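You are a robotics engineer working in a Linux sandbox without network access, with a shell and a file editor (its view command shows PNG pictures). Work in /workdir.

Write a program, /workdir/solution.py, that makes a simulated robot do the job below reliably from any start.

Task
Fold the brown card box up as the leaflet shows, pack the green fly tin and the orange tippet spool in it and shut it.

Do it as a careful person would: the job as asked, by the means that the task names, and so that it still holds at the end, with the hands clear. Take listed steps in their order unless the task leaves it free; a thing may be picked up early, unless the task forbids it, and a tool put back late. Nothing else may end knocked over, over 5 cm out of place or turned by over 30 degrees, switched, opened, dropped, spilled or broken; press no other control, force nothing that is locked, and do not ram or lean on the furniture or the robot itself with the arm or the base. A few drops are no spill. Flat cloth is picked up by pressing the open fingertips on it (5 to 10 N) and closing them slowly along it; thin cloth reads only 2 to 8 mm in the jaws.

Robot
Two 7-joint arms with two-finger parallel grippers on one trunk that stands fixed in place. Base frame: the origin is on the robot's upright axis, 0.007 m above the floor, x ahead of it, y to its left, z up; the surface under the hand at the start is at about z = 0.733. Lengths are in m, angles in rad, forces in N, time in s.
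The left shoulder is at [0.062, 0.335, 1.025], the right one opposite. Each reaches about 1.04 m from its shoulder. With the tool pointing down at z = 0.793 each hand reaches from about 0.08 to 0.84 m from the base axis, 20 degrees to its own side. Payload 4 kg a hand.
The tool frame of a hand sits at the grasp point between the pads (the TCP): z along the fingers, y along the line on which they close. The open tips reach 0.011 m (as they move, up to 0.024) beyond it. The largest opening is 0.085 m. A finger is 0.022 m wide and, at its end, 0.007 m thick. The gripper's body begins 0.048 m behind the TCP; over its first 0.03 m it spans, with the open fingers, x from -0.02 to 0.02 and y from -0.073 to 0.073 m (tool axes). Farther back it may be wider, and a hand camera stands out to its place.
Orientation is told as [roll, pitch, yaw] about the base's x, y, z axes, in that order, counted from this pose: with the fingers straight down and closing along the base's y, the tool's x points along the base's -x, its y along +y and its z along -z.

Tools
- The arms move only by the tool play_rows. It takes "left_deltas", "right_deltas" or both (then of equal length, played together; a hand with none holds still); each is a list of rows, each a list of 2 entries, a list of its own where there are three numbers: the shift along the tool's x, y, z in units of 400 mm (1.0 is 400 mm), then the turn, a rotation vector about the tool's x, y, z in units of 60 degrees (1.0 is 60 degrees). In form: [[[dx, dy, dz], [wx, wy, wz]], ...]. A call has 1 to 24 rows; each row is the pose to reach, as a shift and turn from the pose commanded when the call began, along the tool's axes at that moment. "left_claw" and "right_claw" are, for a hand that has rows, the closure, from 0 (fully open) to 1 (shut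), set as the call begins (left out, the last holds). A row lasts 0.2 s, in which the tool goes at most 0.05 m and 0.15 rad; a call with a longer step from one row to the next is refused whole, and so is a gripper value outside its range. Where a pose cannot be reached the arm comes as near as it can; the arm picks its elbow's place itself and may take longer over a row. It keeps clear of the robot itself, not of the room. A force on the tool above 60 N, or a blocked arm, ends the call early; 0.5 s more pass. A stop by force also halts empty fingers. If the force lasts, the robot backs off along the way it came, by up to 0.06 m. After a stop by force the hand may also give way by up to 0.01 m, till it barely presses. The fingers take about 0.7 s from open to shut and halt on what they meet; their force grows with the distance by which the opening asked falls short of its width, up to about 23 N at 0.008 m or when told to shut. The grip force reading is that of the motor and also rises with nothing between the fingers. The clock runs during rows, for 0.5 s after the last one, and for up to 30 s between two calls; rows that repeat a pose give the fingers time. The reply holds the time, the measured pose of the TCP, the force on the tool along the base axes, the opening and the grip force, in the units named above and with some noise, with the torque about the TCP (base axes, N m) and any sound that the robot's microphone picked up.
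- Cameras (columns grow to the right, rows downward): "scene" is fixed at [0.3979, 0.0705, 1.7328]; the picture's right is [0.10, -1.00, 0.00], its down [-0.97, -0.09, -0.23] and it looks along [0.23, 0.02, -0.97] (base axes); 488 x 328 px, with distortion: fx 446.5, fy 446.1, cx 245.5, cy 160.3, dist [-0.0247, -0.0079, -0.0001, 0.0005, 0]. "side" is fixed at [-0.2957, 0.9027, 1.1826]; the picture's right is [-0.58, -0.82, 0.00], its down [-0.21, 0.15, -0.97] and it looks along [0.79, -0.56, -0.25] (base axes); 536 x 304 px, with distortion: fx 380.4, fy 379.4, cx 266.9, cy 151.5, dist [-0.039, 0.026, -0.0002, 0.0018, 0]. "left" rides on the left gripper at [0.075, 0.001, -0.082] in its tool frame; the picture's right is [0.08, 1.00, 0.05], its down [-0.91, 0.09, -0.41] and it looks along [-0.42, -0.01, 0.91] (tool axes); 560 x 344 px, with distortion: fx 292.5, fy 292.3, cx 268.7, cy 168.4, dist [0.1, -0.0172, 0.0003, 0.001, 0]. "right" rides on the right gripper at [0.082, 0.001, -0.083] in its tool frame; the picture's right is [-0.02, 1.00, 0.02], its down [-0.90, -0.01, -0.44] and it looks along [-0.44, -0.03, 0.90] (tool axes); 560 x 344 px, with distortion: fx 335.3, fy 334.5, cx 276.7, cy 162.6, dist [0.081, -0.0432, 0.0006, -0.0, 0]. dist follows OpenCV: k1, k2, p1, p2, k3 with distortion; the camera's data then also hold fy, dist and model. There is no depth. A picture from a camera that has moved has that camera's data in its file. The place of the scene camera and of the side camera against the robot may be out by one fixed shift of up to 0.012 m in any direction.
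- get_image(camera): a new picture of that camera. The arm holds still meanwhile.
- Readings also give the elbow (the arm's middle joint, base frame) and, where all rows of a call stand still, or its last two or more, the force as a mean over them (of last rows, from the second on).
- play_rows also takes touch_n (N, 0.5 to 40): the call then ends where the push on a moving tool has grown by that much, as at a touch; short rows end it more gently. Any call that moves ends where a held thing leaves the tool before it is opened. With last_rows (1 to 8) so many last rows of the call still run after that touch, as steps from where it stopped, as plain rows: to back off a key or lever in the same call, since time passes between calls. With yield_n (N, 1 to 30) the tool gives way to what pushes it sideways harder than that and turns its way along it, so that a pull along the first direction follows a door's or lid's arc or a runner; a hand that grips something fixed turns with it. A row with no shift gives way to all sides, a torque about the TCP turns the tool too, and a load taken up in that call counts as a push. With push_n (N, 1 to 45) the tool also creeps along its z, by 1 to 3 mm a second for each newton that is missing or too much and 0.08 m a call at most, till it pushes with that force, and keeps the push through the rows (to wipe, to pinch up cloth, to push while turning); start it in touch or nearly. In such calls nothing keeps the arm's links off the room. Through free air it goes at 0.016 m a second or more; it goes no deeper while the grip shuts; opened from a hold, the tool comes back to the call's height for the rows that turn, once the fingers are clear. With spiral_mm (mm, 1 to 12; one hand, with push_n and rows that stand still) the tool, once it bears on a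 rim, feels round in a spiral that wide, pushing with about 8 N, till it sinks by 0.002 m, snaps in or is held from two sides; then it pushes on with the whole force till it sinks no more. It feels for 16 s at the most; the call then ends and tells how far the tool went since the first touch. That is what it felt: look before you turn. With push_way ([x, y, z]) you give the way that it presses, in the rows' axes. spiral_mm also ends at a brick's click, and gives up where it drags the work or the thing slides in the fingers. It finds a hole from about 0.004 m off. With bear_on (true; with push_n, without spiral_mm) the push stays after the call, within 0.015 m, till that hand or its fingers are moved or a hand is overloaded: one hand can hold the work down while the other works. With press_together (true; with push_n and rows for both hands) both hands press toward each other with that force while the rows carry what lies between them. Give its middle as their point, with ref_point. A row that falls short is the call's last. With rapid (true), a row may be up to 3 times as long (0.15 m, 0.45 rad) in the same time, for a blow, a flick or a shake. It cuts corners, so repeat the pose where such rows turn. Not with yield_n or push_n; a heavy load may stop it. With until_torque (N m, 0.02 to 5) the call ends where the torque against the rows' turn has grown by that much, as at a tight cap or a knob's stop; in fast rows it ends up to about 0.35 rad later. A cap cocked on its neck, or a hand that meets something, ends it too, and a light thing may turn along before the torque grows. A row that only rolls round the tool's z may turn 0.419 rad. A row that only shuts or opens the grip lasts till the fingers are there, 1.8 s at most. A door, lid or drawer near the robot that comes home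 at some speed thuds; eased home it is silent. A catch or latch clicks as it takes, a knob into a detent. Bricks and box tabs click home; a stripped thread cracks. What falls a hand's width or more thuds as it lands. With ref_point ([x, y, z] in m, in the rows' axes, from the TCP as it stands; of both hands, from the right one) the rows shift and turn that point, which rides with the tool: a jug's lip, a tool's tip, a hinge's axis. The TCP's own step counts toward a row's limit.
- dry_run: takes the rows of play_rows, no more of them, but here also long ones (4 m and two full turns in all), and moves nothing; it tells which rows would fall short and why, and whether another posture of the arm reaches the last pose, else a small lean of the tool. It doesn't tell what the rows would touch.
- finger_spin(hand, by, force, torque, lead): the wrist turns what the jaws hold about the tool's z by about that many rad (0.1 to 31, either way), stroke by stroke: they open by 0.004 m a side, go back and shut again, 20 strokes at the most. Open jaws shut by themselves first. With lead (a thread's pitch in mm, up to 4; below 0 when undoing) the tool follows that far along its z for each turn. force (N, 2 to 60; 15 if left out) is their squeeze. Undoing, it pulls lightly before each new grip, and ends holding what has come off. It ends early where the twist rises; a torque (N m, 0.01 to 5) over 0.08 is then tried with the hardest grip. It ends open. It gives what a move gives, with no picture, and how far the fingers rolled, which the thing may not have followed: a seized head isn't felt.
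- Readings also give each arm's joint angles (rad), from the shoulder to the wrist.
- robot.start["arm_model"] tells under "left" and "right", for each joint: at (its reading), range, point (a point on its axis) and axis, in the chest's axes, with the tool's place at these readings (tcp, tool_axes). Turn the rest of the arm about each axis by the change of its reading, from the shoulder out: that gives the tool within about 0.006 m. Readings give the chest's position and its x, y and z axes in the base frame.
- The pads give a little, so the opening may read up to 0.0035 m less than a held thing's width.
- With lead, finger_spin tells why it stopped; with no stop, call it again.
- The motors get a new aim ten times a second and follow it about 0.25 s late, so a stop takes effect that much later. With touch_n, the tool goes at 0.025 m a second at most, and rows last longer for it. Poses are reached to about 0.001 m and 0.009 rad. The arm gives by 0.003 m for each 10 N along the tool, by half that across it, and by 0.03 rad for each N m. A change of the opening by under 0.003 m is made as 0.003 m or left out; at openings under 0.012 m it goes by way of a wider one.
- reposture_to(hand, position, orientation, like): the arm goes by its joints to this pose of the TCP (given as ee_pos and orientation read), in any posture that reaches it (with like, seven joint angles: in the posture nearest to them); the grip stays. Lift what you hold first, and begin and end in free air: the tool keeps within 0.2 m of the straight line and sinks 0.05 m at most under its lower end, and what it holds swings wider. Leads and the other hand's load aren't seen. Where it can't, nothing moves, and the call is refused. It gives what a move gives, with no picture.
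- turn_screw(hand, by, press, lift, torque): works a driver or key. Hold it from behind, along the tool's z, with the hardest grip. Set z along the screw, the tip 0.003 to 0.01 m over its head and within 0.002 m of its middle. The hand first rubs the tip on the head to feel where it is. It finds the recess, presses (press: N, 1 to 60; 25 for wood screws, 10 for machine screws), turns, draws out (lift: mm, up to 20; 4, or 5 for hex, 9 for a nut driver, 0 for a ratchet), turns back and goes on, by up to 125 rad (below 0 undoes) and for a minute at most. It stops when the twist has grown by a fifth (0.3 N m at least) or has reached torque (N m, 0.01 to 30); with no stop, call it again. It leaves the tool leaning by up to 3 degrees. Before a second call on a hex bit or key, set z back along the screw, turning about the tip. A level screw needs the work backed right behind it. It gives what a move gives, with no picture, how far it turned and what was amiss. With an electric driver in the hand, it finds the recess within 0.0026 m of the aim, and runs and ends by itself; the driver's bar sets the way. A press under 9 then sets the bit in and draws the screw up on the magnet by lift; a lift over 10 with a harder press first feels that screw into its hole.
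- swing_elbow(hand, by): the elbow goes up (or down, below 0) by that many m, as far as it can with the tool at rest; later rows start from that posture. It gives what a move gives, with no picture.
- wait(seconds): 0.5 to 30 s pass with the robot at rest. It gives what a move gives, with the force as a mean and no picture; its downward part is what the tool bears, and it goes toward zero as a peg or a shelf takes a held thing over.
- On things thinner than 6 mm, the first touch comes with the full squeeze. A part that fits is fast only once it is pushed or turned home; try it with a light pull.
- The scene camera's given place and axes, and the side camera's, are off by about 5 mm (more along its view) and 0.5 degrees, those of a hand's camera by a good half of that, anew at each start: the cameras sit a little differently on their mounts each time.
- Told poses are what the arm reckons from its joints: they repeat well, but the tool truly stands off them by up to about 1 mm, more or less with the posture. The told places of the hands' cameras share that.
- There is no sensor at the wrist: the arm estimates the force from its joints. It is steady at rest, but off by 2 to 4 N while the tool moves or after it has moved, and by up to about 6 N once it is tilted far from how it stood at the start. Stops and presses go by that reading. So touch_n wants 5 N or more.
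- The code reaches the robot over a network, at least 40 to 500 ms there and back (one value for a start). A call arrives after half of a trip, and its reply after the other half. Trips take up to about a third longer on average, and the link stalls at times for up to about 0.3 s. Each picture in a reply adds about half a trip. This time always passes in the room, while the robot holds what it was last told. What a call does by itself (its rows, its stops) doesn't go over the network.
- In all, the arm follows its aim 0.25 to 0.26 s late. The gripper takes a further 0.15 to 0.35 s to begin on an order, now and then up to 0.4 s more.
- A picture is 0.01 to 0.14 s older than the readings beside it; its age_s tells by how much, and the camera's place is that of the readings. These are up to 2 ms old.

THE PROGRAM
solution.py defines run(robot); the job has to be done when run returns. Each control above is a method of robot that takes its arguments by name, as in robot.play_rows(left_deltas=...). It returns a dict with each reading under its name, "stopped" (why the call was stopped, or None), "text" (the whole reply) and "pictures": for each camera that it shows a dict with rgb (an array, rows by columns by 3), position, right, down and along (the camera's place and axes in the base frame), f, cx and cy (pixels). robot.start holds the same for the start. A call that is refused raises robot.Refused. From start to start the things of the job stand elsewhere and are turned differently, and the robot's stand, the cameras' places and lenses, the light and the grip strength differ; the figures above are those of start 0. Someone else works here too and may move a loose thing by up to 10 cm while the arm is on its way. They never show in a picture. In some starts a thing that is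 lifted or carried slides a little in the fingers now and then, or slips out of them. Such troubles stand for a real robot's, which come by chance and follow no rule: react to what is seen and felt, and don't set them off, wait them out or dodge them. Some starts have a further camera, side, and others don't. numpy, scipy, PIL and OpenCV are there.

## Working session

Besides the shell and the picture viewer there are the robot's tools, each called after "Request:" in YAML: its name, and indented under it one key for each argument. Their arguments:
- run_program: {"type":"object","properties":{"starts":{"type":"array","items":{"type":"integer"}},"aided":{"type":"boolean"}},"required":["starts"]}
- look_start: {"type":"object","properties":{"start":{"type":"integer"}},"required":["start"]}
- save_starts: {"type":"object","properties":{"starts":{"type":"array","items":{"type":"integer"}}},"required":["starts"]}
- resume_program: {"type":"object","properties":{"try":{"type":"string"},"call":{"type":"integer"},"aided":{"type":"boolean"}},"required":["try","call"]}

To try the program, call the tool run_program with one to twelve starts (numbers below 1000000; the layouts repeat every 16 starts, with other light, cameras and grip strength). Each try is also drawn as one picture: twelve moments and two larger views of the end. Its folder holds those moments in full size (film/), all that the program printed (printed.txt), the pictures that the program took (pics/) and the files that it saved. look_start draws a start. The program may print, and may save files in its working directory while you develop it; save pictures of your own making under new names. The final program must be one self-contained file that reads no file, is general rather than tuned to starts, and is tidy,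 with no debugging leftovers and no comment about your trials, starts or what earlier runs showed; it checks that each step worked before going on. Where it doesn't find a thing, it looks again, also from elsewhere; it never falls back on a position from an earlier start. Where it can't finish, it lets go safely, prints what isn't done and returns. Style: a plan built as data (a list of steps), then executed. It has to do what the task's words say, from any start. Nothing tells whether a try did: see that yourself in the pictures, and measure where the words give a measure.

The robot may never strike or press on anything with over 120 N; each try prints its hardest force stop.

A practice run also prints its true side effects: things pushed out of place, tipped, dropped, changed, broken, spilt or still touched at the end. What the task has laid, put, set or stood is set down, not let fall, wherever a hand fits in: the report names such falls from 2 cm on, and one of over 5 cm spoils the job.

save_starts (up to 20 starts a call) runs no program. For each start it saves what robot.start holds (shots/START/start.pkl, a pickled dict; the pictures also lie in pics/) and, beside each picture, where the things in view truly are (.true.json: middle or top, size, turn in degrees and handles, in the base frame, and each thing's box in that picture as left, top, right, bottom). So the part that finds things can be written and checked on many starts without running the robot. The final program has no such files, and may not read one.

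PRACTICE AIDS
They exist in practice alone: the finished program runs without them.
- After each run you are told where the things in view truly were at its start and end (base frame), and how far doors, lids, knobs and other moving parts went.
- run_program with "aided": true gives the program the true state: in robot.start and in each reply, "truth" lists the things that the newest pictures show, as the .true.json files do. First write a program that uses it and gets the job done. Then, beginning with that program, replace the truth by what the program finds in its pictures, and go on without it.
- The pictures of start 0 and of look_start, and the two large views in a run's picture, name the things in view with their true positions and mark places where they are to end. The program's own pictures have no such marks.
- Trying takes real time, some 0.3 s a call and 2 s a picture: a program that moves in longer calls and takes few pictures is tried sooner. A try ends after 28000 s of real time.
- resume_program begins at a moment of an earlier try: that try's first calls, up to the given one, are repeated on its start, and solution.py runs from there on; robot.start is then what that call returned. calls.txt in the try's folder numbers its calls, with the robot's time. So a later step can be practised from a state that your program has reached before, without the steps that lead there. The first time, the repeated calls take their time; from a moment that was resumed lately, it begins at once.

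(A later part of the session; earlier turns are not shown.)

View /tmp/ends.png

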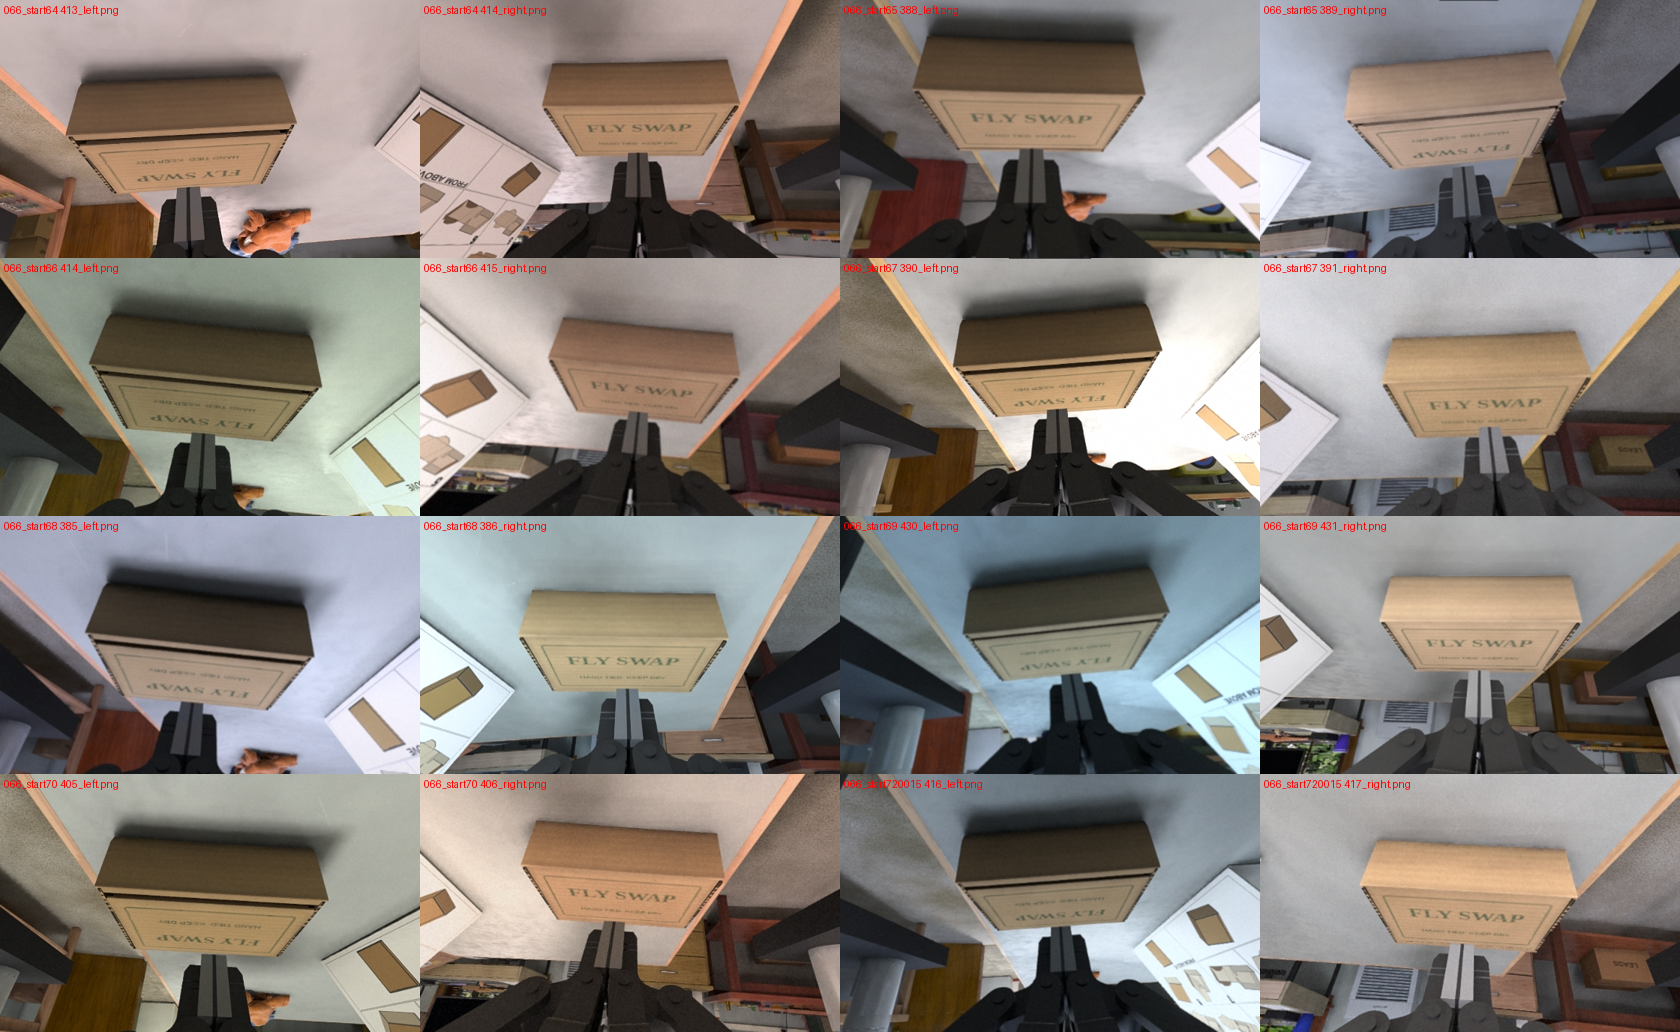

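Request:
run_program:
  starts: [71,72,73,74,75,76,77,78,79,183421,560938,847203]

```text
start 71: the program ran to its end; ended at 780 s after 362 calls; force stops 0; side effects: none; picture: runs/067_start71/film.png
truly, at the start (base frame, m): brown card box middle [0.586, 0.046, 0.742], turned 174.0 degrees; green fly tin middle [0.646, 0.337, 0.748], turned -15.0 degrees; brown card box inside top [0.586, 0.044, 0.743], turned 174.0 degrees; orange tippet spool middle [0.69, -0.264, 0.748], turned -111.0 degrees; brown card box right front ear middle [0.478, 0.148, 0.742], turned to -0.0 degrees (shut 90.0, open 0.0); brown card box lid flap middle [0.557, -0.213, 0.742], turned to -0.0 degrees (shut 90.0, open 0.0); brown card box lid middle [0.566, -0.131, 0.742], turned to -0.0 degrees (shut 90.0, open 0.0); brown card box right lid wing middle [0.46, -0.122, 0.742], turned to 0.0 degrees (shut 90.0, open 0.0); brown card box inner wall middle [0.603, 0.198, 0.742], turned to -0.0 degrees (shut 90.0, open 0.0); brown card box wall top middle [0.6, 0.168, 0.742], turned to -0.0 degrees (shut 90.0, open 0.0); brown card box front wall middle [0.597, 0.137, 0.742], turned to -0.0 degrees (shut 90.0, open 0.0); brown card box right side middle [0.468, 0.059, 0.742], turned to -0.0 degrees (shut 90.0, open 0.0); brown card box back wall middle [0.576, -0.046, 0.742], turned to -0.0 degrees (shut 90.0, open 0.0); brown card box right back ear middle [0.458, -0.031, 0.742], turned to 0.0 degrees (shut 90.0, open 0.0); brown card box left lid wing middle [0.673, -0.146, 0.742], turned to 0.0 degrees (shut 90.0, open 0.0); brown card box left back ear middle [0.694, -0.057, 0.742], turned to 0.0 degrees (shut 90.0, open 0.0)
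truly, at the end (base frame, m): brown card box middle [0.544, 0.023, 0.742], turned -178.0 degrees; green fly tin middle [0.589, 0.021, 0.751], turned 93.0 degrees; brown card box inside top [0.544, 0.021, 0.743], turned -178.0 degrees; orange tippet spool middle [0.516, 0.018, 0.751], turned -115.0 degrees; brown card box wall top middle [0.542, 0.084, 0.797], turned to 90.0 degrees (shut 90.0, open 0.0); brown card box front wall middle [0.542, 0.087, 0.769], turned to 89.5 degrees (shut 90.0, open 0.0); brown card box lid flap middle [0.542, 0.075, 0.775], turned to 88.2 degrees (shut 90.0, open 0.0); brown card box back wall middle [0.546, -0.043, 0.769], turned to 87.6 degrees (shut 90.0, open 0.0); brown card box inner wall middle [0.542, 0.08, 0.77], turned to 89.3 degrees (shut 90.0, open 0.0); brown card box left front ear middle [0.604, 0.085, 0.769], turned to 89.6 degrees (shut 90.0, open 0.0); brown card box right front ear middle [0.48, 0.082, 0.769], turned to 89.6 degrees (shut 90.0, open 0.0); brown card box right back ear middle [0.483, -0.04, 0.769], turned to 89.5 degrees (shut 90.0, open 0.0); brown card box left back ear middle [0.608, -0.037, 0.769], turned to 89.5 degrees (shut 90.0, open 0.0); brown card box lid middle [0.544, 0.015, 0.798], turned to 91.5 degrees (shut 90.0, open 0.0); brown card box right lid wing middle [0.457, 0.016, 0.777], turned to 91.3 degrees (shut 90.0, open 0.0); brown card box left lid wing middle [0.63, 0.021, 0.777], turned to 92.8 degrees (shut 90.0, open 0.0)
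truly, parts that move: brown card box right front ear turns from 90 (shut) to 0 (open) degrees: -0 at the start, -26.7 to 153 on the way, 89.6 at the end; brown card box lid flap turns from 90 (shut) to 0 (open) degrees: -0 at the start, -0 to 116.1 on the way, 88.2 at the end; brown card box lid turns from 90 (shut) to 0 (open) degrees: -0 at the start, -0.1 to 91.5 on the way, 91.5 at the end; brown card box right lid wing turns from 90 (shut) to 0 (open) degrees: 0 at the start, 0 to 158.5 on the way, 91.3 at the end; brown card box inner wall turns from 90 (shut) to 0 (open) degrees: -0 at the start, -0 to 109.1 on the way, 89.3 at the end; brown card box wall top turns from 90 (shut) to 0 (open) degrees: -0 at the start, -0 to 97.3 on the way, 90 at the end; brown card box front wall turns from 90 (shut) to 0 (open) degrees: -0 at the start, -0 to 91.7 on the way, 89.5 at the end; brown card box right side turns from 90 (shut) to 0 (open) degrees: -0 at the start, -0 to 145.9 on the way, 89.9 at the end
tin packed: the tin is not in the fingers
The box is folded, packed and shut.

start 72: the program ran to its end; ended at 711 s after 374 calls; force stops 0; side effects: none; picture: runs/067_start72/film.png
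truly, at the start (base frame, m): brown card box middle [0.553, -0.052, 0.738], turned 157.0 degrees; green fly tin middle [0.703, 0.244, 0.745], turned 77.0 degrees; brown card box inside top [0.552, -0.053, 0.74], turned 157.0 degrees; orange tippet spool middle [0.583, -0.398, 0.745], turned -118.0 degrees; brown card box left lid wing middle [0.579, -0.26, 0.738], turned to 0.0 degrees (shut 90.0, open 0.0); brown card box lid flap middle [0.449, -0.29, 0.738], turned to -0.0 degrees (shut 90.0, open 0.0); brown card box right front ear middle [0.479, 0.078, 0.738], turned to -0.0 degrees (shut 90.0, open 0.0); brown card box lid middle [0.482, -0.215, 0.738], turned to -0.0 degrees (shut 90.0, open 0.0); brown card box inner wall middle [0.613, 0.089, 0.738], turned to 0.0 degrees (shut 90.0, open 0.0); brown card box wall top middle [0.601, 0.061, 0.738], turned to -0.0 degrees (shut 90.0, open 0.0); brown card box front wall middle [0.589, 0.033, 0.738], turned to -0.0 degrees (shut 90.0, open 0.0); brown card box left back ear middle [0.626, -0.182, 0.738], turned to 0.0 degrees (shut 90.0, open 0.0); brown card box right side middle [0.443, -0.004, 0.738], turned to -0.0 degrees (shut 90.0, open 0.0); brown card box back wall middle [0.516, -0.136, 0.738], turned to -0.0 degrees (shut 90.0, open 0.0); brown card box right lid wing middle [0.382, -0.175, 0.738], turned to 0.0 degrees (shut 90.0, open 0.0); brown card box left side middle [0.662, -0.099, 0.738], turned to -0.0 degrees (shut 90.0, open 0.0)
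truly, at the end (base frame, m): brown card box middle [0.52, -0.051, 0.738], turned -179.0 degrees; green fly tin middle [0.567, -0.056, 0.748], turned 92.0 degrees; brown card box inside top [0.52, -0.053, 0.74], turned -179.0 degrees; orange tippet spool middle [0.493, -0.055, 0.748], turned -120.0 degrees; brown card box wall top middle [0.519, 0.01, 0.793], turned to 93.9 degrees (shut 90.0, open 0.0); brown card box front wall middle [0.519, 0.013, 0.766], turned to 89.5 degrees (shut 90.0, open 0.0); brown card box lid flap middle [0.519, 0.002, 0.771], turned to 87.7 degrees (shut 90.0, open 0.0); brown card box back wall middle [0.521, -0.116, 0.766], turned to 87.7 degrees (shut 90.0, open 0.0); brown card box inner wall middle [0.519, 0.006, 0.766], turned to 85.3 degrees (shut 90.0, open 0.0); brown card box left front ear middle [0.581, 0.011, 0.766], turned to 89.6 degrees (shut 90.0, open 0.0); brown card box right front ear middle [0.457, 0.009, 0.766], turned to 89.6 degrees (shut 90.0, open 0.0); brown card box left back ear middle [0.583, -0.111, 0.766], turned to 89.5 degrees (shut 90.0, open 0.0); brown card box lid middle [0.52, -0.058, 0.794], turned to 92.1 degrees (shut 90.0, open 0.0); brown card box right back ear middle [0.458, -0.113, 0.766], turned to 89.5 degrees (shut 90.0, open 0.0); brown card box left lid wing middle [0.605, -0.054, 0.774], turned to 95.7 degrees (shut 90.0, open 0.0); brown card box right lid wing middle [0.434, -0.056, 0.774], turned to 94.8 degrees (shut 90.0, open 0.0)
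truly, parts that move: brown card box left lid wing turns from 90 (shut) to 0 (open) degrees: 0 at the start, 0 to 162 on the way, 95.7 at the end; brown card box lid flap turns from 90 (shut) to 0 (open) degrees: -0 at the start, -0 to 114.3 on the way, 87.7 at the end; brown card box right front ear turns from 90 (shut) to 0 (open) degrees: -0 at the start, -27.9 to 153.3 on the way, 89.6 at the end; brown card box lid turns from 90 (shut) to 0 (open) degrees: -0 at the start, -0.1 to 92.1 on the way, 92.1 at the end; brown card box inner wall turns from 90 (shut) to 0 (open) degrees: 0 at the start, 0 to 109.2 on the way, 85.3 at the end; brown card box wall top turns from 90 (shut) to 0 (open) degrees: -0 at the start, -1.3 to 97.3 on the way, 93.9 at the end; brown card box front wall turns from 90 (shut) to 0 (open) degrees: -0 at the start, -0 to 92 on the way, 89.5 at the end; brown card box left back ear turns from 90 (shut) to 0 (open) degrees: 0 at the start, -27.9 to 149.8 on the way, 89.5 at the end
The box is folded, packed and shut.

start 73: the program ran to its end; ended at 574 s after 343 calls; force stops 0; side effects: none; picture: runs/067_start73/film.png
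truly, at the start (base frame, m): brown card box middle [0.493, -0.05, 0.745], turned -166.0 degrees; green fly tin middle [0.67, 0.271, 0.751], turned 158.0 degrees; brown card box inside top [0.493, -0.052, 0.747], turned -166.0 degrees; orange tippet spool middle [0.591, -0.373, 0.752], turned -91.0 degrees; brown card box inner wall middle [0.457, 0.098, 0.745], turned to 0.0 degrees (shut 90.0, open 0.0); brown card box wall top middle [0.464, 0.069, 0.745], turned to -0.0 degrees (shut 90.0, open 0.0); brown card box left front ear middle [0.587, 0.065, 0.745], turned to -0.0 degrees (shut 90.0, open 0.0); brown card box front wall middle [0.471, 0.039, 0.745], turned to -0.0 degrees (shut 90.0, open 0.0); brown card box left side middle [0.609, -0.022, 0.745], turned to -0.0 degrees (shut 90.0, open 0.0); brown card box right back ear middle [0.399, -0.166, 0.745], turned to 0.0 degrees (shut 90.0, open 0.0); brown card box right front ear middle [0.356, 0.009, 0.745], turned to -0.0 degrees (shut 90.0, open 0.0); brown card box right lid wing middle [0.432, -0.252, 0.745], turned to 0.0 degrees (shut 90.0, open 0.0); brown card box back wall middle [0.515, -0.14, 0.745], turned to -0.0 degrees (shut 90.0, open 0.0); brown card box right side middle [0.377, -0.079, 0.745], turned to -0.0 degrees (shut 90.0, open 0.0); brown card box lid middle [0.535, -0.224, 0.745], turned to -0.0 degrees (shut 90.0, open 0.0); brown card box lid flap middle [0.555, -0.303, 0.745], turned to -0.0 degrees (shut 90.0, open 0.0)
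truly, at the end (base frame, m): brown card box middle [0.507, 0.028, 0.745], turned -179.0 degrees; green fly tin middle [0.551, 0.024, 0.754], turned -88.0 degrees; brown card box inside top [0.507, 0.026, 0.747], turned -179.0 degrees; orange tippet spool middle [0.48, 0.022, 0.755], turned -92.0 degrees; brown card box wall top middle [0.506, 0.089, 0.8], turned to 93.9 degrees (shut 90.0, open 0.0); brown card box front wall middle [0.506, 0.092, 0.773], turned to 89.5 degrees (shut 90.0, open 0.0); brown card box lid flap middle [0.506, 0.08, 0.779], turned to 88.1 degrees (shut 90.0, open 0.0); brown card box back wall middle [0.508, -0.038, 0.773], turned to 87.7 degrees (shut 90.0, open 0.0); brown card box inner wall middle [0.506, 0.085, 0.773], turned to 85.3 degrees (shut 90.0, open 0.0); brown card box right front ear middle [0.444, 0.088, 0.773], turned to 89.6 degrees (shut 90.0, open 0.0); brown card box left front ear middle [0.568, 0.089, 0.773], turned to 89.6 degrees (shut 90.0, open 0.0); brown card box left back ear middle [0.57, -0.033, 0.773], turned to 89.5 degrees (shut 90.0, open 0.0); brown card box lid middle [0.507, 0.02, 0.801], turned to 91.5 degrees (shut 90.0, open 0.0); brown card box right back ear middle [0.446, -0.034, 0.773], turned to 89.5 degrees (shut 90.0, open 0.0); brown card box left lid wing middle [0.592, 0.025, 0.781], turned to 95.4 degrees (shut 90.0, open 0.0); brown card box right lid wing middle [0.421, 0.023, 0.781], turned to 92.7 degrees (shut 90.0, open 0.0)
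truly, parts that move: brown card box inner wall turns from 90 (shut) to 0 (open) degrees: 0 at the start, 0 to 109.2 on the way, 85.3 at the end; brown card box wall top turns from 90 (shut) to 0 (open) degrees: -0 at the start, -1.5 to 97.3 on the way, 93.9 at the end; brown card box left front ear turns from 90 (shut) to 0 (open) degrees: -0 at the start, -27.9 to 149.8 on the way, 89.6 at the end; brown card box front wall turns from 90 (shut) to 0 (open) degrees: -0 at the start, -0 to 91.8 on the way, 89.5 at the end; brown card box left side turns from 90 (shut) to 0 (open) degrees: -0 at the start, -0 to 146.5 on the way, 89.9 at the end; brown card box right back ear turns from 90 (shut) to 0 (open) degrees: 0 at the start, -26.5 to 154.6 on the way, 89.5 at the end; brown card box right front ear turns from 90 (shut) to 0 (open) degrees: -0 at the start, -26.6 to 151.6 on the way, 89.6 at the end; brown card box right lid wing turns from 90 (shut) to 0 (open) degrees: 0 at the start, 0 to 161 on the way, 92.7 at the end
The box is folded, packed and shut.

start 74: the program ran to its end; ended at 762 s after 399 calls; force stops 0; side effects: none; picture: runs/067_start74/film.png
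truly, at the start (base frame, m): brown card box middle [0.519, 0.074, 0.735], turned 176.0 degrees; green fly tin middle [0.593, 0.405, 0.741], turned -45.0 degrees; brown card box inside top [0.519, 0.072, 0.736], turned 176.0 degrees; orange tippet spool middle [0.659, -0.314, 0.741], turned -74.0 degrees; brown card box inner wall middle [0.53, 0.227, 0.735], turned to -0.0 degrees (shut 90.0, open 0.0); brown card box wall top middle [0.528, 0.197, 0.735], turned to -0.0 degrees (shut 90.0, open 0.0); brown card box front wall middle [0.525, 0.166, 0.735], turned to -0.0 degrees (shut 90.0, open 0.0); brown card box left front ear middle [0.644, 0.156, 0.735], turned to -0.0 degrees (shut 90.0, open 0.0); brown card box right front ear middle [0.407, 0.173, 0.735], turned to -0.0 degrees (shut 90.0, open 0.0); brown card box right lid wing middle [0.399, -0.099, 0.735], turned to 0.0 degrees (shut 90.0, open 0.0); brown card box lid middle [0.506, -0.104, 0.735], turned to -0.0 degrees (shut 90.0, open 0.0); brown card box lid flap middle [0.5, -0.185, 0.735], turned to -0.0 degrees (shut 90.0, open 0.0); brown card box right back ear middle [0.394, -0.007, 0.735], turned to 0.0 degrees (shut 90.0, open 0.0); brown card box back wall middle [0.512, -0.017, 0.735], turned to -0.0 degrees (shut 90.0, open 0.0); brown card box left lid wing middle [0.613, -0.114, 0.735], turned to 0.0 degrees (shut 90.0, open 0.0); brown card box left side middle [0.638, 0.066, 0.735], turned to -0.0 degrees (shut 90.0, open 0.0)
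truly, at the end (base frame, m): brown card box middle [0.507, 0.02, 0.735], turned -170.0 degrees; green fly tin middle [0.55, 0.024, 0.744], turned -80.0 degrees; brown card box inside top [0.507, 0.018, 0.736], turned -170.0 degrees; orange tippet spool middle [0.48, 0.013, 0.744], turned -74.0 degrees; brown card box wall top middle [0.496, 0.08, 0.79], turned to 91.6 degrees (shut 90.0, open 0.0); brown card box lid flap middle [0.498, 0.072, 0.769], turned to 88.4 degrees (shut 90.0, open 0.0); brown card box front wall middle [0.496, 0.083, 0.762], turned to 89.5 degrees (shut 90.0, open 0.0); brown card box back wall middle [0.518, -0.045, 0.762], turned to 87.6 degrees (shut 90.0, open 0.0); brown card box inner wall middle [0.497, 0.076, 0.763], turned to 87.7 degrees (shut 90.0, open 0.0); brown card box right front ear middle [0.435, 0.069, 0.762], turned to 89.6 degrees (shut 90.0, open 0.0); brown card box left front ear middle [0.558, 0.09, 0.762], turned to 89.6 degrees (shut 90.0, open 0.0); brown card box right back ear middle [0.456, -0.051, 0.762], turned to 89.5 degrees (shut 90.0, open 0.0); brown card box lid middle [0.508, 0.012, 0.791], turned to 91.2 degrees (shut 90.0, open 0.0); brown card box left back ear middle [0.578, -0.03, 0.762], turned to 89.5 degrees (shut 90.0, open 0.0); brown card box left lid wing middle [0.591, 0.03, 0.771], turned to 95.6 degrees (shut 90.0, open 0.0); brown card box right lid wing middle [0.422, 0.001, 0.771], turned to 90.5 degrees (shut 90.0, open 0.0)
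truly, parts that move: brown card box inner wall turns from 90 (shut) to 0 (open) degrees: -0 at the start, -0 to 108.9 on the way, 87.7 at the end; brown card box wall top turns from 90 (shut) to 0 (open) degrees: -0 at the start, -2.9 to 96.9 on the way, 91.6 at the end; brown card box front wall turns from 90 (shut) to 0 (open) degrees: -0 at the start, -0 to 91.8 on the way, 89.5 at the end; brown card box left front ear turns from 90 (shut) to 0 (open) degrees: -0 at the start, -27.9 to 149.5 on the way, 89.6 at the end; brown card box right front ear turns from 90 (shut) to 0 (open) degrees: -0 at the start, -27.9 to 152.1 on the way, 89.6 at the end; brown card box right lid wing turns from 90 (shut) to 0 (open) degrees: 0 at the start, 0 to 162.5 on the way, 90.5 at the end; brown card box lid turns from 90 (shut) to 0 (open) degrees: -0 at the start, -0.1 to 91.2 on the way, 91.2 at the end; brown card box lid flap turns from 90 (shut) to 0 (open) degrees: -0 at the start, -0 to 113.5 on the way, 88.4 at the end
The box is folded, packed and shut.

start 75: the program ran to its end; ended at 662 s after 343 calls; force stops 0; side effects: none; picture: runs/067_start75/film.png
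truly, at the start (base frame, m): brown card box middle [0.584, 0.055, 0.741], turned 164.0 degrees; green fly tin middle [0.674, 0.374, 0.748], turned 170.0 degrees; brown card box inside top [0.584, 0.054, 0.743], turned 164.0 degrees; orange tippet spool middle [0.676, -0.225, 0.748], turned -125.0 degrees; brown card box lid flap middle [0.513, -0.195, 0.741], turned to -0.0 degrees (shut 90.0, open 0.0); brown card box lid middle [0.535, -0.116, 0.741], turned to -0.0 degrees (shut 90.0, open 0.0); brown card box right lid wing middle [0.432, -0.089, 0.741], turned to 0.0 degrees (shut 90.0, open 0.0); brown card box left lid wing middle [0.638, -0.148, 0.741], turned to 0.0 degrees (shut 90.0, open 0.0); brown card box back wall middle [0.559, -0.033, 0.741], turned to -0.0 degrees (shut 90.0, open 0.0); brown card box right back ear middle [0.445, 0.001, 0.741], turned to 0.0 degrees (shut 90.0, open 0.0); brown card box left back ear middle [0.674, -0.064, 0.741], turned to 0.0 degrees (shut 90.0, open 0.0); brown card box right front ear middle [0.495, 0.175, 0.741], turned to -0.0 degrees (shut 90.0, open 0.0); brown card box inner wall middle [0.626, 0.203, 0.741], turned to -0.0 degrees (shut 90.0, open 0.0); brown card box wall top middle [0.618, 0.173, 0.741], turned to -0.0 degrees (shut 90.0, open 0.0); brown card box right side middle [0.47, 0.088, 0.741], turned to -0.0 degrees (shut 90.0, open 0.0); brown card box front wall middle [0.61, 0.144, 0.741], turned to -0.0 degrees (shut 90.0, open 0.0)
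truly, at the end (base frame, m): brown card box middle [0.552, 0.077, 0.741], turned 176.0 degrees; green fly tin middle [0.598, 0.068, 0.751], turned -93.0 degrees; brown card box inside top [0.551, 0.075, 0.743], turned 176.0 degrees; orange tippet spool middle [0.524, 0.078, 0.751], turned -125.0 degrees; brown card box wall top middle [0.556, 0.138, 0.796], turned to 92.0 degrees (shut 90.0, open 0.0); brown card box lid flap middle [0.556, 0.129, 0.775], turned to 88.2 degrees (shut 90.0, open 0.0); brown card box front wall middle [0.557, 0.141, 0.769], turned to 89.5 degrees (shut 90.0, open 0.0); brown card box back wall middle [0.546, 0.012, 0.769], turned to 87.6 degrees (shut 90.0, open 0.0); brown card box inner wall middle [0.556, 0.134, 0.769], turned to 87.3 degrees (shut 90.0, open 0.0); brown card box left front ear middle [0.618, 0.133, 0.769], turned to 89.6 degrees (shut 90.0, open 0.0); brown card box right front ear middle [0.494, 0.143, 0.769], turned to 89.6 degrees (shut 90.0, open 0.0); brown card box left back ear middle [0.609, 0.011, 0.769], turned to 89.5 degrees (shut 90.0, open 0.0); brown card box lid middle [0.551, 0.07, 0.797], turned to 91.4 degrees (shut 90.0, open 0.0); brown card box right back ear middle [0.485, 0.021, 0.769], turned to 89.5 degrees (shut 90.0, open 0.0); brown card box left lid wing middle [0.637, 0.066, 0.777], turned to 94.0 degrees (shut 90.0, open 0.0); brown card box right lid wing middle [0.465, 0.08, 0.777], turned to 92.6 degrees (shut 90.0, open 0.0)
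truly, parts that move: brown card box lid flap turns from 90 (shut) to 0 (open) degrees: -0 at the start, -0 to 114.4 on the way, 88.2 at the end; brown card box lid turns from 90 (shut) to 0 (open) degrees: -0 at the start, -0.1 to 91.4 on the way, 91.4 at the end; brown card box right lid wing turns from 90 (shut) to 0 (open) degrees: 0 at the start, 0 to 160.2 on the way, 92.6 at the end; brown card box left lid wing turns from 90 (shut) to 0 (open) degrees: 0 at the start, 0 to 161.9 on the way, 94 at the end; brown card box back wall turns from 90 (shut) to 0 (open) degrees: -0 at the start, -0.1 to 90.5 on the way, 87.6 at the end; brown card box right back ear turns from 90 (shut) to 0 (open) degrees: 0 at the start, -27.9 to 153.6 on the way, 89.5 at the end; brown card box left back ear turns from 90 (shut) to 0 (open) degrees: 0 at the start, -27.9 to 151.3 on the way, 89.5 at the end; brown card box right front ear turns from 90 (shut) to 0 (open) degrees: -0 at the start, -27.9 to 153.5 on the way, 89.6 at the end
The box is folded, packed and shut.

start 76: the program ran to its end; ended at 724 s after 386 calls; force stops 2, the hardest at 60 N; side effects: none; picture: runs/067_start76/film.png
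truly, at the start (base frame, m): brown card box middle [0.487, 0.263, 0.744], turned 163.0 degrees; green fly tin middle [0.521, 0.589, 0.751], turned 91.0 degrees; brown card box inside top [0.487, 0.262, 0.745], turned 163.0 degrees; orange tippet spool middle [0.611, -0.15, 0.751], turned -93.0 degrees; orange t-shirt middle [0.671, -0.455, 0.77], its own corners (two of the hem, then the upper outer ends) [[0.604, -0.337, 0.744], [0.671, -0.555, 0.744], [0.761, -0.434, 0.746], [0.7, -0.371, 0.743]], the middle of its top edge [0.752, -0.466, 0.755], 18% lying open; brown card box inner wall middle [0.531, 0.41, 0.744], turned to 0.0 degrees (shut 90.0, open 0.0); brown card box right front ear middle [0.399, 0.384, 0.744], turned to -0.0 degrees (shut 90.0, open 0.0); brown card box wall top middle [0.522, 0.381, 0.744], turned to -0.0 degrees (shut 90.0, open 0.0); brown card box front wall middle [0.513, 0.351, 0.744], turned to -0.0 degrees (shut 90.0, open 0.0); brown card box right side middle [0.373, 0.297, 0.744], turned to -0.0 degrees (shut 90.0, open 0.0); folded blue t-shirt middle [0.701, -0.723, 0.773], turned -81.0 degrees; brown card box left front ear middle [0.627, 0.316, 0.744], turned to -0.0 degrees (shut 90.0, open 0.0); folded blue t-shirt middle [0.709, -0.729, 0.752]
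truly, at the end (base frame, m): brown card box middle [0.474, 0.174, 0.744], turned -179.0 degrees; green fly tin middle [0.521, 0.171, 0.754], turned 92.0 degrees; brown card box inside top [0.474, 0.172, 0.745], turned -179.0 degrees; orange tippet spool middle [0.447, 0.17, 0.754], turned -94.0 degrees; brown card box wall top middle [0.473, 0.235, 0.799], turned to 82.0 degrees (shut 90.0, open 0.0); brown card box front wall middle [0.473, 0.238, 0.772], turned to 89.5 degrees (shut 90.0, open 0.0); brown card box lid flap middle [0.473, 0.227, 0.777], turned to 87.9 degrees (shut 90.0, open 0.0); brown card box back wall middle [0.475, 0.109, 0.772], turned to 87.7 degrees (shut 90.0, open 0.0); brown card box inner wall middle [0.473, 0.231, 0.773], turned to 97.2 degrees (shut 90.0, open 0.0); brown card box right front ear middle [0.411, 0.234, 0.772], turned to 89.6 degrees (shut 90.0, open 0.0); brown card box left front ear middle [0.535, 0.236, 0.772], turned to 89.6 degrees (shut 90.0, open 0.0); brown card box left back ear middle [0.537, 0.114, 0.772], turned to 89.5 degrees (shut 90.0, open 0.0); brown card box lid middle [0.474, 0.167, 0.799], turned to 91.8 degrees (shut 90.0, open 0.0); brown card box right back ear middle [0.413, 0.112, 0.772], turned to 89.5 degrees (shut 90.0, open 0.0); brown card box left lid wing middle [0.56, 0.172, 0.779], turned to 93.7 degrees (shut 90.0, open 0.0); brown card box right lid wing middle [0.39, 0.169, 0.779], turned to 97.5 degrees (shut 90.0, open 0.0)
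truly, parts that move: brown card box inner wall turns from 90 (shut) to 0 (open) degrees: 0 at the start, -0.7 to 109 on the way, 97.2 at the end; brown card box right front ear turns from 90 (shut) to 0 (open) degrees: -0 at the start, -24.6 to 155.9 on the way, 89.6 at the end; brown card box wall top turns from 90 (shut) to 0 (open) degrees: -0 at the start, -0.1 to 97.2 on the way, 82 at the end; brown card box front wall turns from 90 (shut) to 0 (open) degrees: -0 at the start, -0 to 91.7 on the way, 89.5 at the end; brown card box right side turns from 90 (shut) to 0 (open) degrees: -0 at the start, -0 to 145.1 on the way, 89.6 at the end; brown card box left front ear turns from 90 (shut) to 0 (open) degrees: -0 at the start, -27.9 to 150.2 on the way, 89.6 at the end; brown card box right back ear turns from 90 (shut) to 0 (open) degrees: 0 at the start, -24.5 to 152.5 on the way, 89.5 at the end; brown card box left side turns from 90 (shut) to 0 (open) degrees: -0 at the start, -0 to 146.9 on the way, 89.8 at the end
inner wall locked: stopped in row 4 (right hand): the force on the tool passed its limit at 60 N (the readings are from after the stop); the commanded pose is now the measured one
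near wing up: stopped in row 5 (right hand): the force on the tool passed its limit at 60 N (the readings are from after the stop); the commanded pose is now the measured one
The box is folded, packed and shut.

start 77: the program ran to its end; ended at 671 s after 361 calls; force stops 0; side effects: none; picture: runs/067_start77/film.png
truly, at the start (base frame, m): brown card box middle [0.564, 0.126, 0.751], turned 158.0 degrees; green fly tin middle [0.681, 0.352, 0.757], turned 47.0 degrees; brown card box inside top [0.564, 0.125, 0.752], turned 158.0 degrees; orange tippet spool middle [0.593, -0.298, 0.757], turned -87.0 degrees; brown card box lid flap middle [0.467, -0.115, 0.751], turned to 0.0 degrees (shut 90.0, open 0.0); brown card box left lid wing middle [0.596, -0.082, 0.751], turned to 0.0 degrees (shut 90.0, open 0.0); brown card box lid middle [0.498, -0.039, 0.751], turned to -0.0 degrees (shut 90.0, open 0.0); brown card box right front ear middle [0.488, 0.254, 0.751], turned to -0.0 degrees (shut 90.0, open 0.0); brown card box right side middle [0.454, 0.171, 0.751], turned to -0.0 degrees (shut 90.0, open 0.0); brown card box left back ear middle [0.641, -0.002, 0.751], turned to 0.0 degrees (shut 90.0, open 0.0); brown card box back wall middle [0.53, 0.041, 0.751], turned to -0.0 degrees (shut 90.0, open 0.0); brown card box right lid wing middle [0.397, -0.002, 0.751], turned to 0.0 degrees (shut 90.0, open 0.0); brown card box wall top middle [0.61, 0.24, 0.751], turned to -0.0 degrees (shut 90.0, open 0.0); brown card box front wall middle [0.599, 0.211, 0.751], turned to -0.0 degrees (shut 90.0, open 0.0); brown card box inner wall middle [0.622, 0.268, 0.751], turned to 0.0 degrees (shut 90.0, open 0.0); brown card box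 right back ear middle [0.42, 0.087, 0.751], turned to 0.0 degrees (shut 90.0, open 0.0)
truly, at the end (base frame, m): brown card box middle [0.546, 0.107, 0.751], turned 174.0 degrees; green fly tin middle [0.59, 0.097, 0.76], turned 85.0 degrees; brown card box inside top [0.546, 0.106, 0.752], turned 174.0 degrees; orange tippet spool middle [0.519, 0.107, 0.76], turned -87.0 degrees; brown card box wall top middle [0.553, 0.168, 0.806], turned to 93.8 degrees (shut 90.0, open 0.0); brown card box lid flap middle [0.552, 0.16, 0.784], turned to 88.2 degrees (shut 90.0, open 0.0); brown card box front wall middle [0.553, 0.171, 0.778], turned to 89.5 degrees (shut 90.0, open 0.0); brown card box back wall middle [0.54, 0.042, 0.778], turned to 87.6 degrees (shut 90.0, open 0.0); brown card box inner wall middle [0.552, 0.164, 0.778], turned to 85.4 degrees (shut 90.0, open 0.0); brown card box right front ear middle [0.491, 0.174, 0.778], turned to 89.6 degrees (shut 90.0, open 0.0); brown card box left front ear middle [0.614, 0.162, 0.778], turned to 89.6 degrees (shut 90.0, open 0.0); brown card box left back ear middle [0.602, 0.04, 0.778], turned to 89.5 degrees (shut 90.0, open 0.0); brown card box right back ear middle [0.479, 0.053, 0.778], turned to 89.5 degrees (shut 90.0, open 0.0); brown card box lid middle [0.546, 0.1, 0.807], turned to 91.5 degrees (shut 90.0, open 0.0); brown card box right lid wing middle [0.461, 0.112, 0.787], turned to 94.1 degrees (shut 90.0, open 0.0); brown card box left lid wing middle [0.632, 0.095, 0.786], turned to 92.4 degrees (shut 90.0, open 0.0)
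truly, parts that move: brown card box lid flap turns from 90 (shut) to 0 (open) degrees: 0 at the start, 0 to 118.6 on the way, 88.2 at the end; brown card box left lid wing turns from 90 (shut) to 0 (open) degrees: 0 at the start, 0 to 161.7 on the way, 92.4 at the end; brown card box lid turns from 90 (shut) to 0 (open) degrees: -0 at the start, -0.1 to 91.5 on the way, 91.5 at the end; brown card box right front ear turns from 90 (shut) to 0 (open) degrees: -0 at the start, -27.9 to 152.5 on the way, 89.6 at the end; brown card box right side turns from 90 (shut) to 0 (open) degrees: -0 at the start, -0 to 146.7 on the way, 90 at the end; brown card box left back ear turns from 90 (shut) to 0 (open) degrees: 0 at the start, -27.9 to 151 on the way, 89.5 at the end; brown card box back wall turns from 90 (shut) to 0 (open) degrees: -0 at the start, -0.1 to 90.5 on the way, 87.6 at the end; brown card box right lid wing turns from 90 (shut) to 0 (open) degrees: 0 at the start, 0 to 161.1 on the way, 94.1 at the end
The box is folded, packed and shut.

start 78: the program ran to its end; ended at 577 s after 343 calls; force stops 0; side effects: none; picture: runs/067_start78/film.png
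truly, at the start (base frame, m): brown card box middle [0.576, 0.211, 0.739], turned -164.0 degrees; green fly tin middle [0.634, 0.478, 0.746], turned 69.0 degrees; brown card box inside top [0.576, 0.21, 0.741], turned -164.0 degrees; orange tippet spool middle [0.693, -0.18, 0.746], turned -50.0 degrees; brown card box inner wall middle [0.533, 0.358, 0.739], turned to 0.0 degrees (shut 90.0, open 0.0); brown card box wall top middle [0.541, 0.329, 0.739], turned to -0.0 degrees (shut 90.0, open 0.0); brown card box front wall middle [0.55, 0.3, 0.739], turned to -0.0 degrees (shut 90.0, open 0.0); brown card box right front ear middle [0.436, 0.265, 0.739], turned to -0.0 degrees (shut 90.0, open 0.0); orange t-shirt middle [0.71, -0.509, 0.765], its own corners (two of the hem, then the upper outer ends) [[0.649, -0.388, 0.74], [0.705, -0.609, 0.739], [0.801, -0.492, 0.741], [0.743, -0.427, 0.739]], the middle of its top edge [0.79, -0.524, 0.751], 18% lying open; brown card box left front ear middle [0.665, 0.331, 0.739], turned to -0.0 degrees (shut 90.0, open 0.0); brown card box right side middle [0.461, 0.178, 0.739], turned to -0.0 degrees (shut 90.0, open 0.0); brown card box left side middle [0.69, 0.245, 0.739], turned to -0.0 degrees (shut 90.0, open 0.0); brown card box back wall middle [0.601, 0.123, 0.739], turned to -0.0 degrees (shut 90.0, open 0.0); folded blue t-shirt middle [0.726, -0.779, 0.768], turned -84.0 degrees
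truly, at the end (base frame, m): brown card box middle [0.529, 0.088, 0.739], turned -176.0 degrees; green fly tin middle [0.576, 0.088, 0.749], turned 95.0 degrees; brown card box inside top [0.529, 0.087, 0.741], turned -176.0 degrees; orange tippet spool middle [0.503, 0.084, 0.749], turned -50.0 degrees; brown card box wall top middle [0.525, 0.149, 0.794], turned to 92.1 degrees (shut 90.0, open 0.0); brown card box lid flap middle [0.525, 0.141, 0.774], turned to 88.6 degrees (shut 90.0, open 0.0); brown card box front wall middle [0.525, 0.153, 0.767], turned to 89.5 degrees (shut 90.0, open 0.0); brown card box back wall middle [0.533, 0.023, 0.767], turned to 87.6 degrees (shut 90.0, open 0.0); brown card box inner wall middle [0.525, 0.145, 0.767], turned to 87.2 degrees (shut 90.0, open 0.0); brown card box left front ear middle [0.587, 0.153, 0.767], turned to 89.6 degrees (shut 90.0, open 0.0); brown card box right front ear middle [0.463, 0.145, 0.767], turned to 89.6 degrees (shut 90.0, open 0.0); brown card box lid middle [0.529, 0.081, 0.796], turned to 91.0 degrees (shut 90.0, open 0.0); brown card box left back ear middle [0.595, 0.032, 0.767], turned to 89.5 degrees (shut 90.0, open 0.0); brown card box right back ear middle [0.471, 0.024, 0.767], turned to 89.5 degrees (shut 90.0, open 0.0); brown card box left lid wing middle [0.614, 0.09, 0.776], turned to 95.6 degrees (shut 90.0, open 0.0); brown card box right lid wing middle [0.443, 0.079, 0.776], turned to 93.7 degrees (shut 90.0, open 0.0)
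truly, parts that move: brown card box inner wall turns from 90 (shut) to 0 (open) degrees: 0 at the start, 0 to 109.1 on the way, 87.2 at the end; brown card box wall top turns from 90 (shut) to 0 (open) degrees: -0 at the start, -0.1 to 97.2 on the way, 92.1 at the end; brown card box front wall turns from 90 (shut) to 0 (open) degrees: -0 at the start, -0 to 91.6 on the way, 89.5 at the end; brown card box right front ear turns from 90 (shut) to 0 (open) degrees: -0 at the start, -29.7 to 151.1 on the way, 89.6 at the end; brown card box left front ear turns from 90 (shut) to 0 (open) degrees: -0 at the start, -27.9 to 149.2 on the way, 89.6 at the end; brown card box right side turns from 90 (shut) to 0 (open) degrees: -0 at the start, -0 to 147.3 on the way, 90 at the end; brown card box left side turns from 90 (shut) to 0 (open) degrees: -0 at the start, -0 to 146.9 on the way, 90 at the end; brown card box back wall turns from 90 (shut) to 0 (open) degrees: -0 at the start, -0.1 to 90.5 on the way, 87.6 at the end
The box is folded, packed and shut.

start 79: the program ran to its end; ended at 637 s after 323 calls; force stops 0; side effects: none; picture: runs/067_start79/film.png
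truly, at the start (base frame, m): brown card box middle [0.599, -0.155, 0.746], turned 128.0 degrees; green fly tin middle [0.783, 0.121, 0.752], turned -67.0 degrees; brown card box inside top [0.598, -0.156, 0.747], turned 128.0 degrees; orange tippet spool middle [0.7, -0.493, 0.753], turned -88.0 degrees; brown card box left lid wing middle [0.524, -0.352, 0.746], turned to 0.0 degrees (shut 90.0, open 0.0); brown card box lid middle [0.46, -0.266, 0.746], turned to -0.0 degrees (shut 90.0, open 0.0); brown card box left back ear middle [0.603, -0.305, 0.746], turned to 0.0 degrees (shut 90.0, open 0.0); brown card box lid flap middle [0.396, -0.317, 0.746], turned to 0.0 degrees (shut 90.0, open 0.0); brown card box back wall middle [0.528, -0.212, 0.746], turned to -0.0 degrees (shut 90.0, open 0.0); brown card box right lid wing middle [0.391, -0.184, 0.746], turned to 0.0 degrees (shut 90.0, open 0.0); brown card box left side middle [0.674, -0.249, 0.746], turned to -0.0 degrees (shut 90.0, open 0.0); brown card box right back ear middle [0.455, -0.118, 0.746], turned to 0.0 degrees (shut 90.0, open 0.0); brown card box right side middle [0.525, -0.062, 0.746], turned to 0.0 degrees (shut 90.0, open 0.0); brown card box left front ear middle [0.744, -0.193, 0.746], turned to -0.0 degrees (shut 90.0, open 0.0); brown card box front wall middle [0.671, -0.098, 0.746], turned to -0.0 degrees (shut 90.0, open 0.0); brown card box wall top middle [0.696, -0.079, 0.746], turned to -0.0 degrees (shut 90.0, open 0.0)
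truly, at the end (base frame, m): brown card box middle [0.581, -0.048, 0.746], turned 171.0 degrees; green fly tin middle [0.761, 0.185, 0.752], turned -66.0 degrees; brown card box inside top [0.58, -0.05, 0.747], turned 171.0 degrees; orange tippet spool middle [0.7, -0.493, 0.753], turned -88.0 degrees; brown card box lid flap middle [0.551, -0.229, 0.889], turned to 56.3 degrees (shut 90.0, open 0.0); brown card box lid middle [0.557, -0.192, 0.825], turned to 0.7 degrees (shut 90.0, open 0.0); brown card box right lid wing middle [0.474, -0.166, 0.842], turned to 92.0 degrees (shut 90.0, open 0.0); brown card box left lid wing middle [0.643, -0.194, 0.842], turned to 95.7 degrees (shut 90.0, open 0.0); brown card box wall top middle [0.591, 0.012, 0.801], turned to 89.7 degrees (shut 90.0, open 0.0); brown card box left front ear middle [0.652, 0.002, 0.773], turned to 89.6 degrees (shut 90.0, open 0.0); brown card box front wall middle [0.591, 0.015, 0.773], turned to 89.5 degrees (shut 90.0, open 0.0); brown card box inner wall middle [0.59, 0.008, 0.774], turned to 89.5 degrees (shut 90.0, open 0.0); brown card box right front ear middle [0.529, 0.022, 0.773], turned to 89.6 degrees (shut 90.0, open 0.0); brown card box left side middle [0.671, -0.063, 0.773], turned to 89.9 degrees (shut 90.0, open 0.0); brown card box back wall middle [0.567, -0.131, 0.765], turned to 43.9 degrees (shut 90.0, open 0.0); brown card box left back ear middle [0.632, -0.12, 0.773], turned to 86.7 degrees (shut 90.0, open 0.0)
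truly, parts that move: brown card box left lid wing turns from 90 (shut) to 0 (open) degrees: 0 at the start, 0 to 163.9 on the way, 95.7 at the end; brown card box lid turns from 90 (shut) to 0 (open) degrees: -0 at the start, -0.1 to 7.2 on the way, 0.7 at the end; brown card box left back ear turns from 90 (shut) to 0 (open) degrees: 0 at the start, -27.9 to 151.7 on the way, 86.7 at the end; brown card box lid flap turns from 90 (shut) to 0 (open) degrees: 0 at the start, 0 to 104.6 on the way, 56.3 at the end; brown card box back wall turns from 90 (shut) to 0 (open) degrees: -0 at the start, -0.1 to 89.9 on the way, 43.9 at the end; brown card box right lid wing turns from 90 (shut) to 0 (open) degrees: 0 at the start, 0 to 160.8 on the way, 92 at the end; brown card box left side turns from 90 (shut) to 0 (open) degrees: -0 at the start, -0 to 146.8 on the way, 89.9 at the end; brown card box right back ear turns from 90 (shut) to 0 (open) degrees: 0 at the start, -27.9 to 151.7 on the way, 89.6 at the end
tin packed: out of reach
tin packed: out of reach
tin packed: out of reach
tin packed: out of reach
tin packed: out of reach
tin packed: out of reach
tin packed: out of reach
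tin packed: out of reach
tin packed: out of reach
tin packed: out of reach
Not done: tin packed, tin moved up, spool packed, lid shut

start 183421: the program ran to its end; ended at 640 s after 345 calls; force stops 0; side effects: none; picture: runs/067_start183421/film.png
truly, at the start (base frame, m): brown card box middle [0.564, 0.126, 0.751], turned 158.0 degrees; green fly tin middle [0.681, 0.352, 0.757], turned 47.0 degrees; brown card box inside top [0.564, 0.125, 0.752], turned 158.0 degrees; orange tippet spool middle [0.593, -0.298, 0.757], turned -87.0 degrees; brown card box lid flap middle [0.467, -0.115, 0.751], turned to 0.0 degrees (shut 90.0, open 0.0); brown card box left lid wing middle [0.596, -0.082, 0.751], turned to 0.0 degrees (shut 90.0, open 0.0); brown card box lid middle [0.498, -0.039, 0.751], turned to -0.0 degrees (shut 90.0, open 0.0); brown card box right front ear middle [0.488, 0.254, 0.751], turned to -0.0 degrees (shut 90.0, open 0.0); brown card box right side middle [0.454, 0.171, 0.751], turned to -0.0 degrees (shut 90.0, open 0.0); brown card box left back ear middle [0.641, -0.002, 0.751], turned to 0.0 degrees (shut 90.0, open 0.0); brown card box front wall middle [0.599, 0.211, 0.751], turned to -0.0 degrees (shut 90.0, open 0.0); brown card box back wall middle [0.53, 0.041, 0.751], turned to -0.0 degrees (shut 90.0, open 0.0); brown card box right lid wing middle [0.397, -0.002, 0.751], turned to 0.0 degrees (shut 90.0, open 0.0); brown card box wall top middle [0.61, 0.24, 0.751], turned to -0.0 degrees (shut 90.0, open 0.0); brown card box inner wall middle [0.622, 0.268, 0.751], turned to 0.0 degrees (shut 90.0, open 0.0); brown card box right back ear middle [0.42, 0.087, 0.751], turned to 0.0 degrees (shut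 90.0, open 0.0)
truly, at the end (base frame, m): brown card box middle [0.54, 0.089, 0.751], turned 176.0 degrees; green fly tin middle [0.584, 0.081, 0.76], turned 87.0 degrees; brown card box inside top [0.54, 0.087, 0.752], turned 176.0 degrees; orange tippet spool middle [0.513, 0.089, 0.76], turned -88.0 degrees; brown card box wall top middle [0.544, 0.15, 0.806], turned to 94.0 degrees (shut 90.0, open 0.0); brown card box front wall middle [0.544, 0.153, 0.778], turned to 89.5 degrees (shut 90.0, open 0.0); brown card box lid flap middle [0.544, 0.142, 0.784], turned to 87.9 degrees (shut 90.0, open 0.0); brown card box back wall middle [0.536, 0.024, 0.778], turned to 87.7 degrees (shut 90.0, open 0.0); brown card box inner wall middle [0.544, 0.146, 0.778], turned to 85.2 degrees (shut 90.0, open 0.0); brown card box right front ear middle [0.482, 0.154, 0.778], turned to 89.6 degrees (shut 90.0, open 0.0); brown card box left front ear middle [0.606, 0.146, 0.778], turned to 89.6 degrees (shut 90.0, open 0.0); brown card box left back ear middle [0.598, 0.024, 0.778], turned to 89.5 degrees (shut 90.0, open 0.0); brown card box right back ear middle [0.474, 0.032, 0.778], turned to 89.5 degrees (shut 90.0, open 0.0); brown card box lid middle [0.54, 0.082, 0.806], turned to 91.8 degrees (shut 90.0, open 0.0); brown card box left lid wing middle [0.624, 0.079, 0.786], turned to 96.5 degrees (shut 90.0, open 0.0); brown card box right lid wing middle [0.454, 0.091, 0.786], turned to 92.5 degrees (shut 90.0, open 0.0)
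truly, parts that move: brown card box lid flap turns from 90 (shut) to 0 (open) degrees: 0 at the start, 0 to 114.9 on the way, 87.9 at the end; brown card box left lid wing turns from 90 (shut) to 0 (open) degrees: 0 at the start, 0 to 163.1 on the way, 96.5 at the end; brown card box lid turns from 90 (shut) to 0 (open) degrees: -0 at the start, -0.1 to 91.8 on the way, 91.8 at the end; brown card box right front ear turns from 90 (shut) to 0 (open) degrees: -0 at the start, -27.9 to 153.5 on the way, 89.6 at the end; brown card box right side turns from 90 (shut) to 0 (open) degrees: -0 at the start, -0 to 146.6 on the way, 89.9 at the end; brown card box left back ear turns from 90 (shut) to 0 (open) degrees: 0 at the start, -29.3 to 150.3 on the way, 89.5 at the end; brown card box front wall turns from 90 (shut) to 0 (open) degrees: -0 at the start, -0 to 91.2 on the way, 89.5 at the end; brown card box back wall turns from 90 (shut) to 0 (open) degrees: -0 at the start, -0.1 to 90.5 on the way, 87.7 at the end
The box is folded, packed and shut.

start 560938: the program ran to its end; ended at 619 s after 367 calls; force stops 0; side effects: none; picture: runs/067_start560938/film.png
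truly, at the start (base frame, m): brown card box middle [0.519, 0.074, 0.735], turned 176.0 degrees; green fly tin middle [0.593, 0.405, 0.741], turned -45.0 degrees; brown card box inside top [0.519, 0.072, 0.736], turned 176.0 degrees; orange tippet spool middle [0.659, -0.314, 0.741], turned -74.0 degrees; brown card box inner wall middle [0.53, 0.227, 0.735], turned to -0.0 degrees (shut 90.0, open 0.0); brown card box lid flap middle [0.5, -0.185, 0.735], turned to -0.0 degrees (shut 90.0, open 0.0); brown card box wall top middle [0.528, 0.197, 0.735], turned to -0.0 degrees (shut 90.0, open 0.0); brown card box lid middle [0.506, -0.104, 0.735], turned to -0.0 degrees (shut 90.0, open 0.0); brown card box left lid wing middle [0.613, -0.114, 0.735], turned to 0.0 degrees (shut 90.0, open 0.0); brown card box front wall middle [0.525, 0.166, 0.735], turned to -0.0 degrees (shut 90.0, open 0.0); brown card box right lid wing middle [0.399, -0.099, 0.735], turned to 0.0 degrees (shut 90.0, open 0.0); brown card box back wall middle [0.512, -0.017, 0.735], turned to -0.0 degrees (shut 90.0, open 0.0); brown card box left front ear middle [0.644, 0.156, 0.735], turned to -0.0 degrees (shut 90.0, open 0.0); brown card box right front ear middle [0.407, 0.173, 0.735], turned to -0.0 degrees (shut 90.0, open 0.0); brown card box left back ear middle [0.631, -0.024, 0.735], turned to 0.0 degrees (shut 90.0, open 0.0); brown card box right back ear middle [0.394, -0.007, 0.735], turned to 0.0 degrees (shut 90.0, open 0.0)
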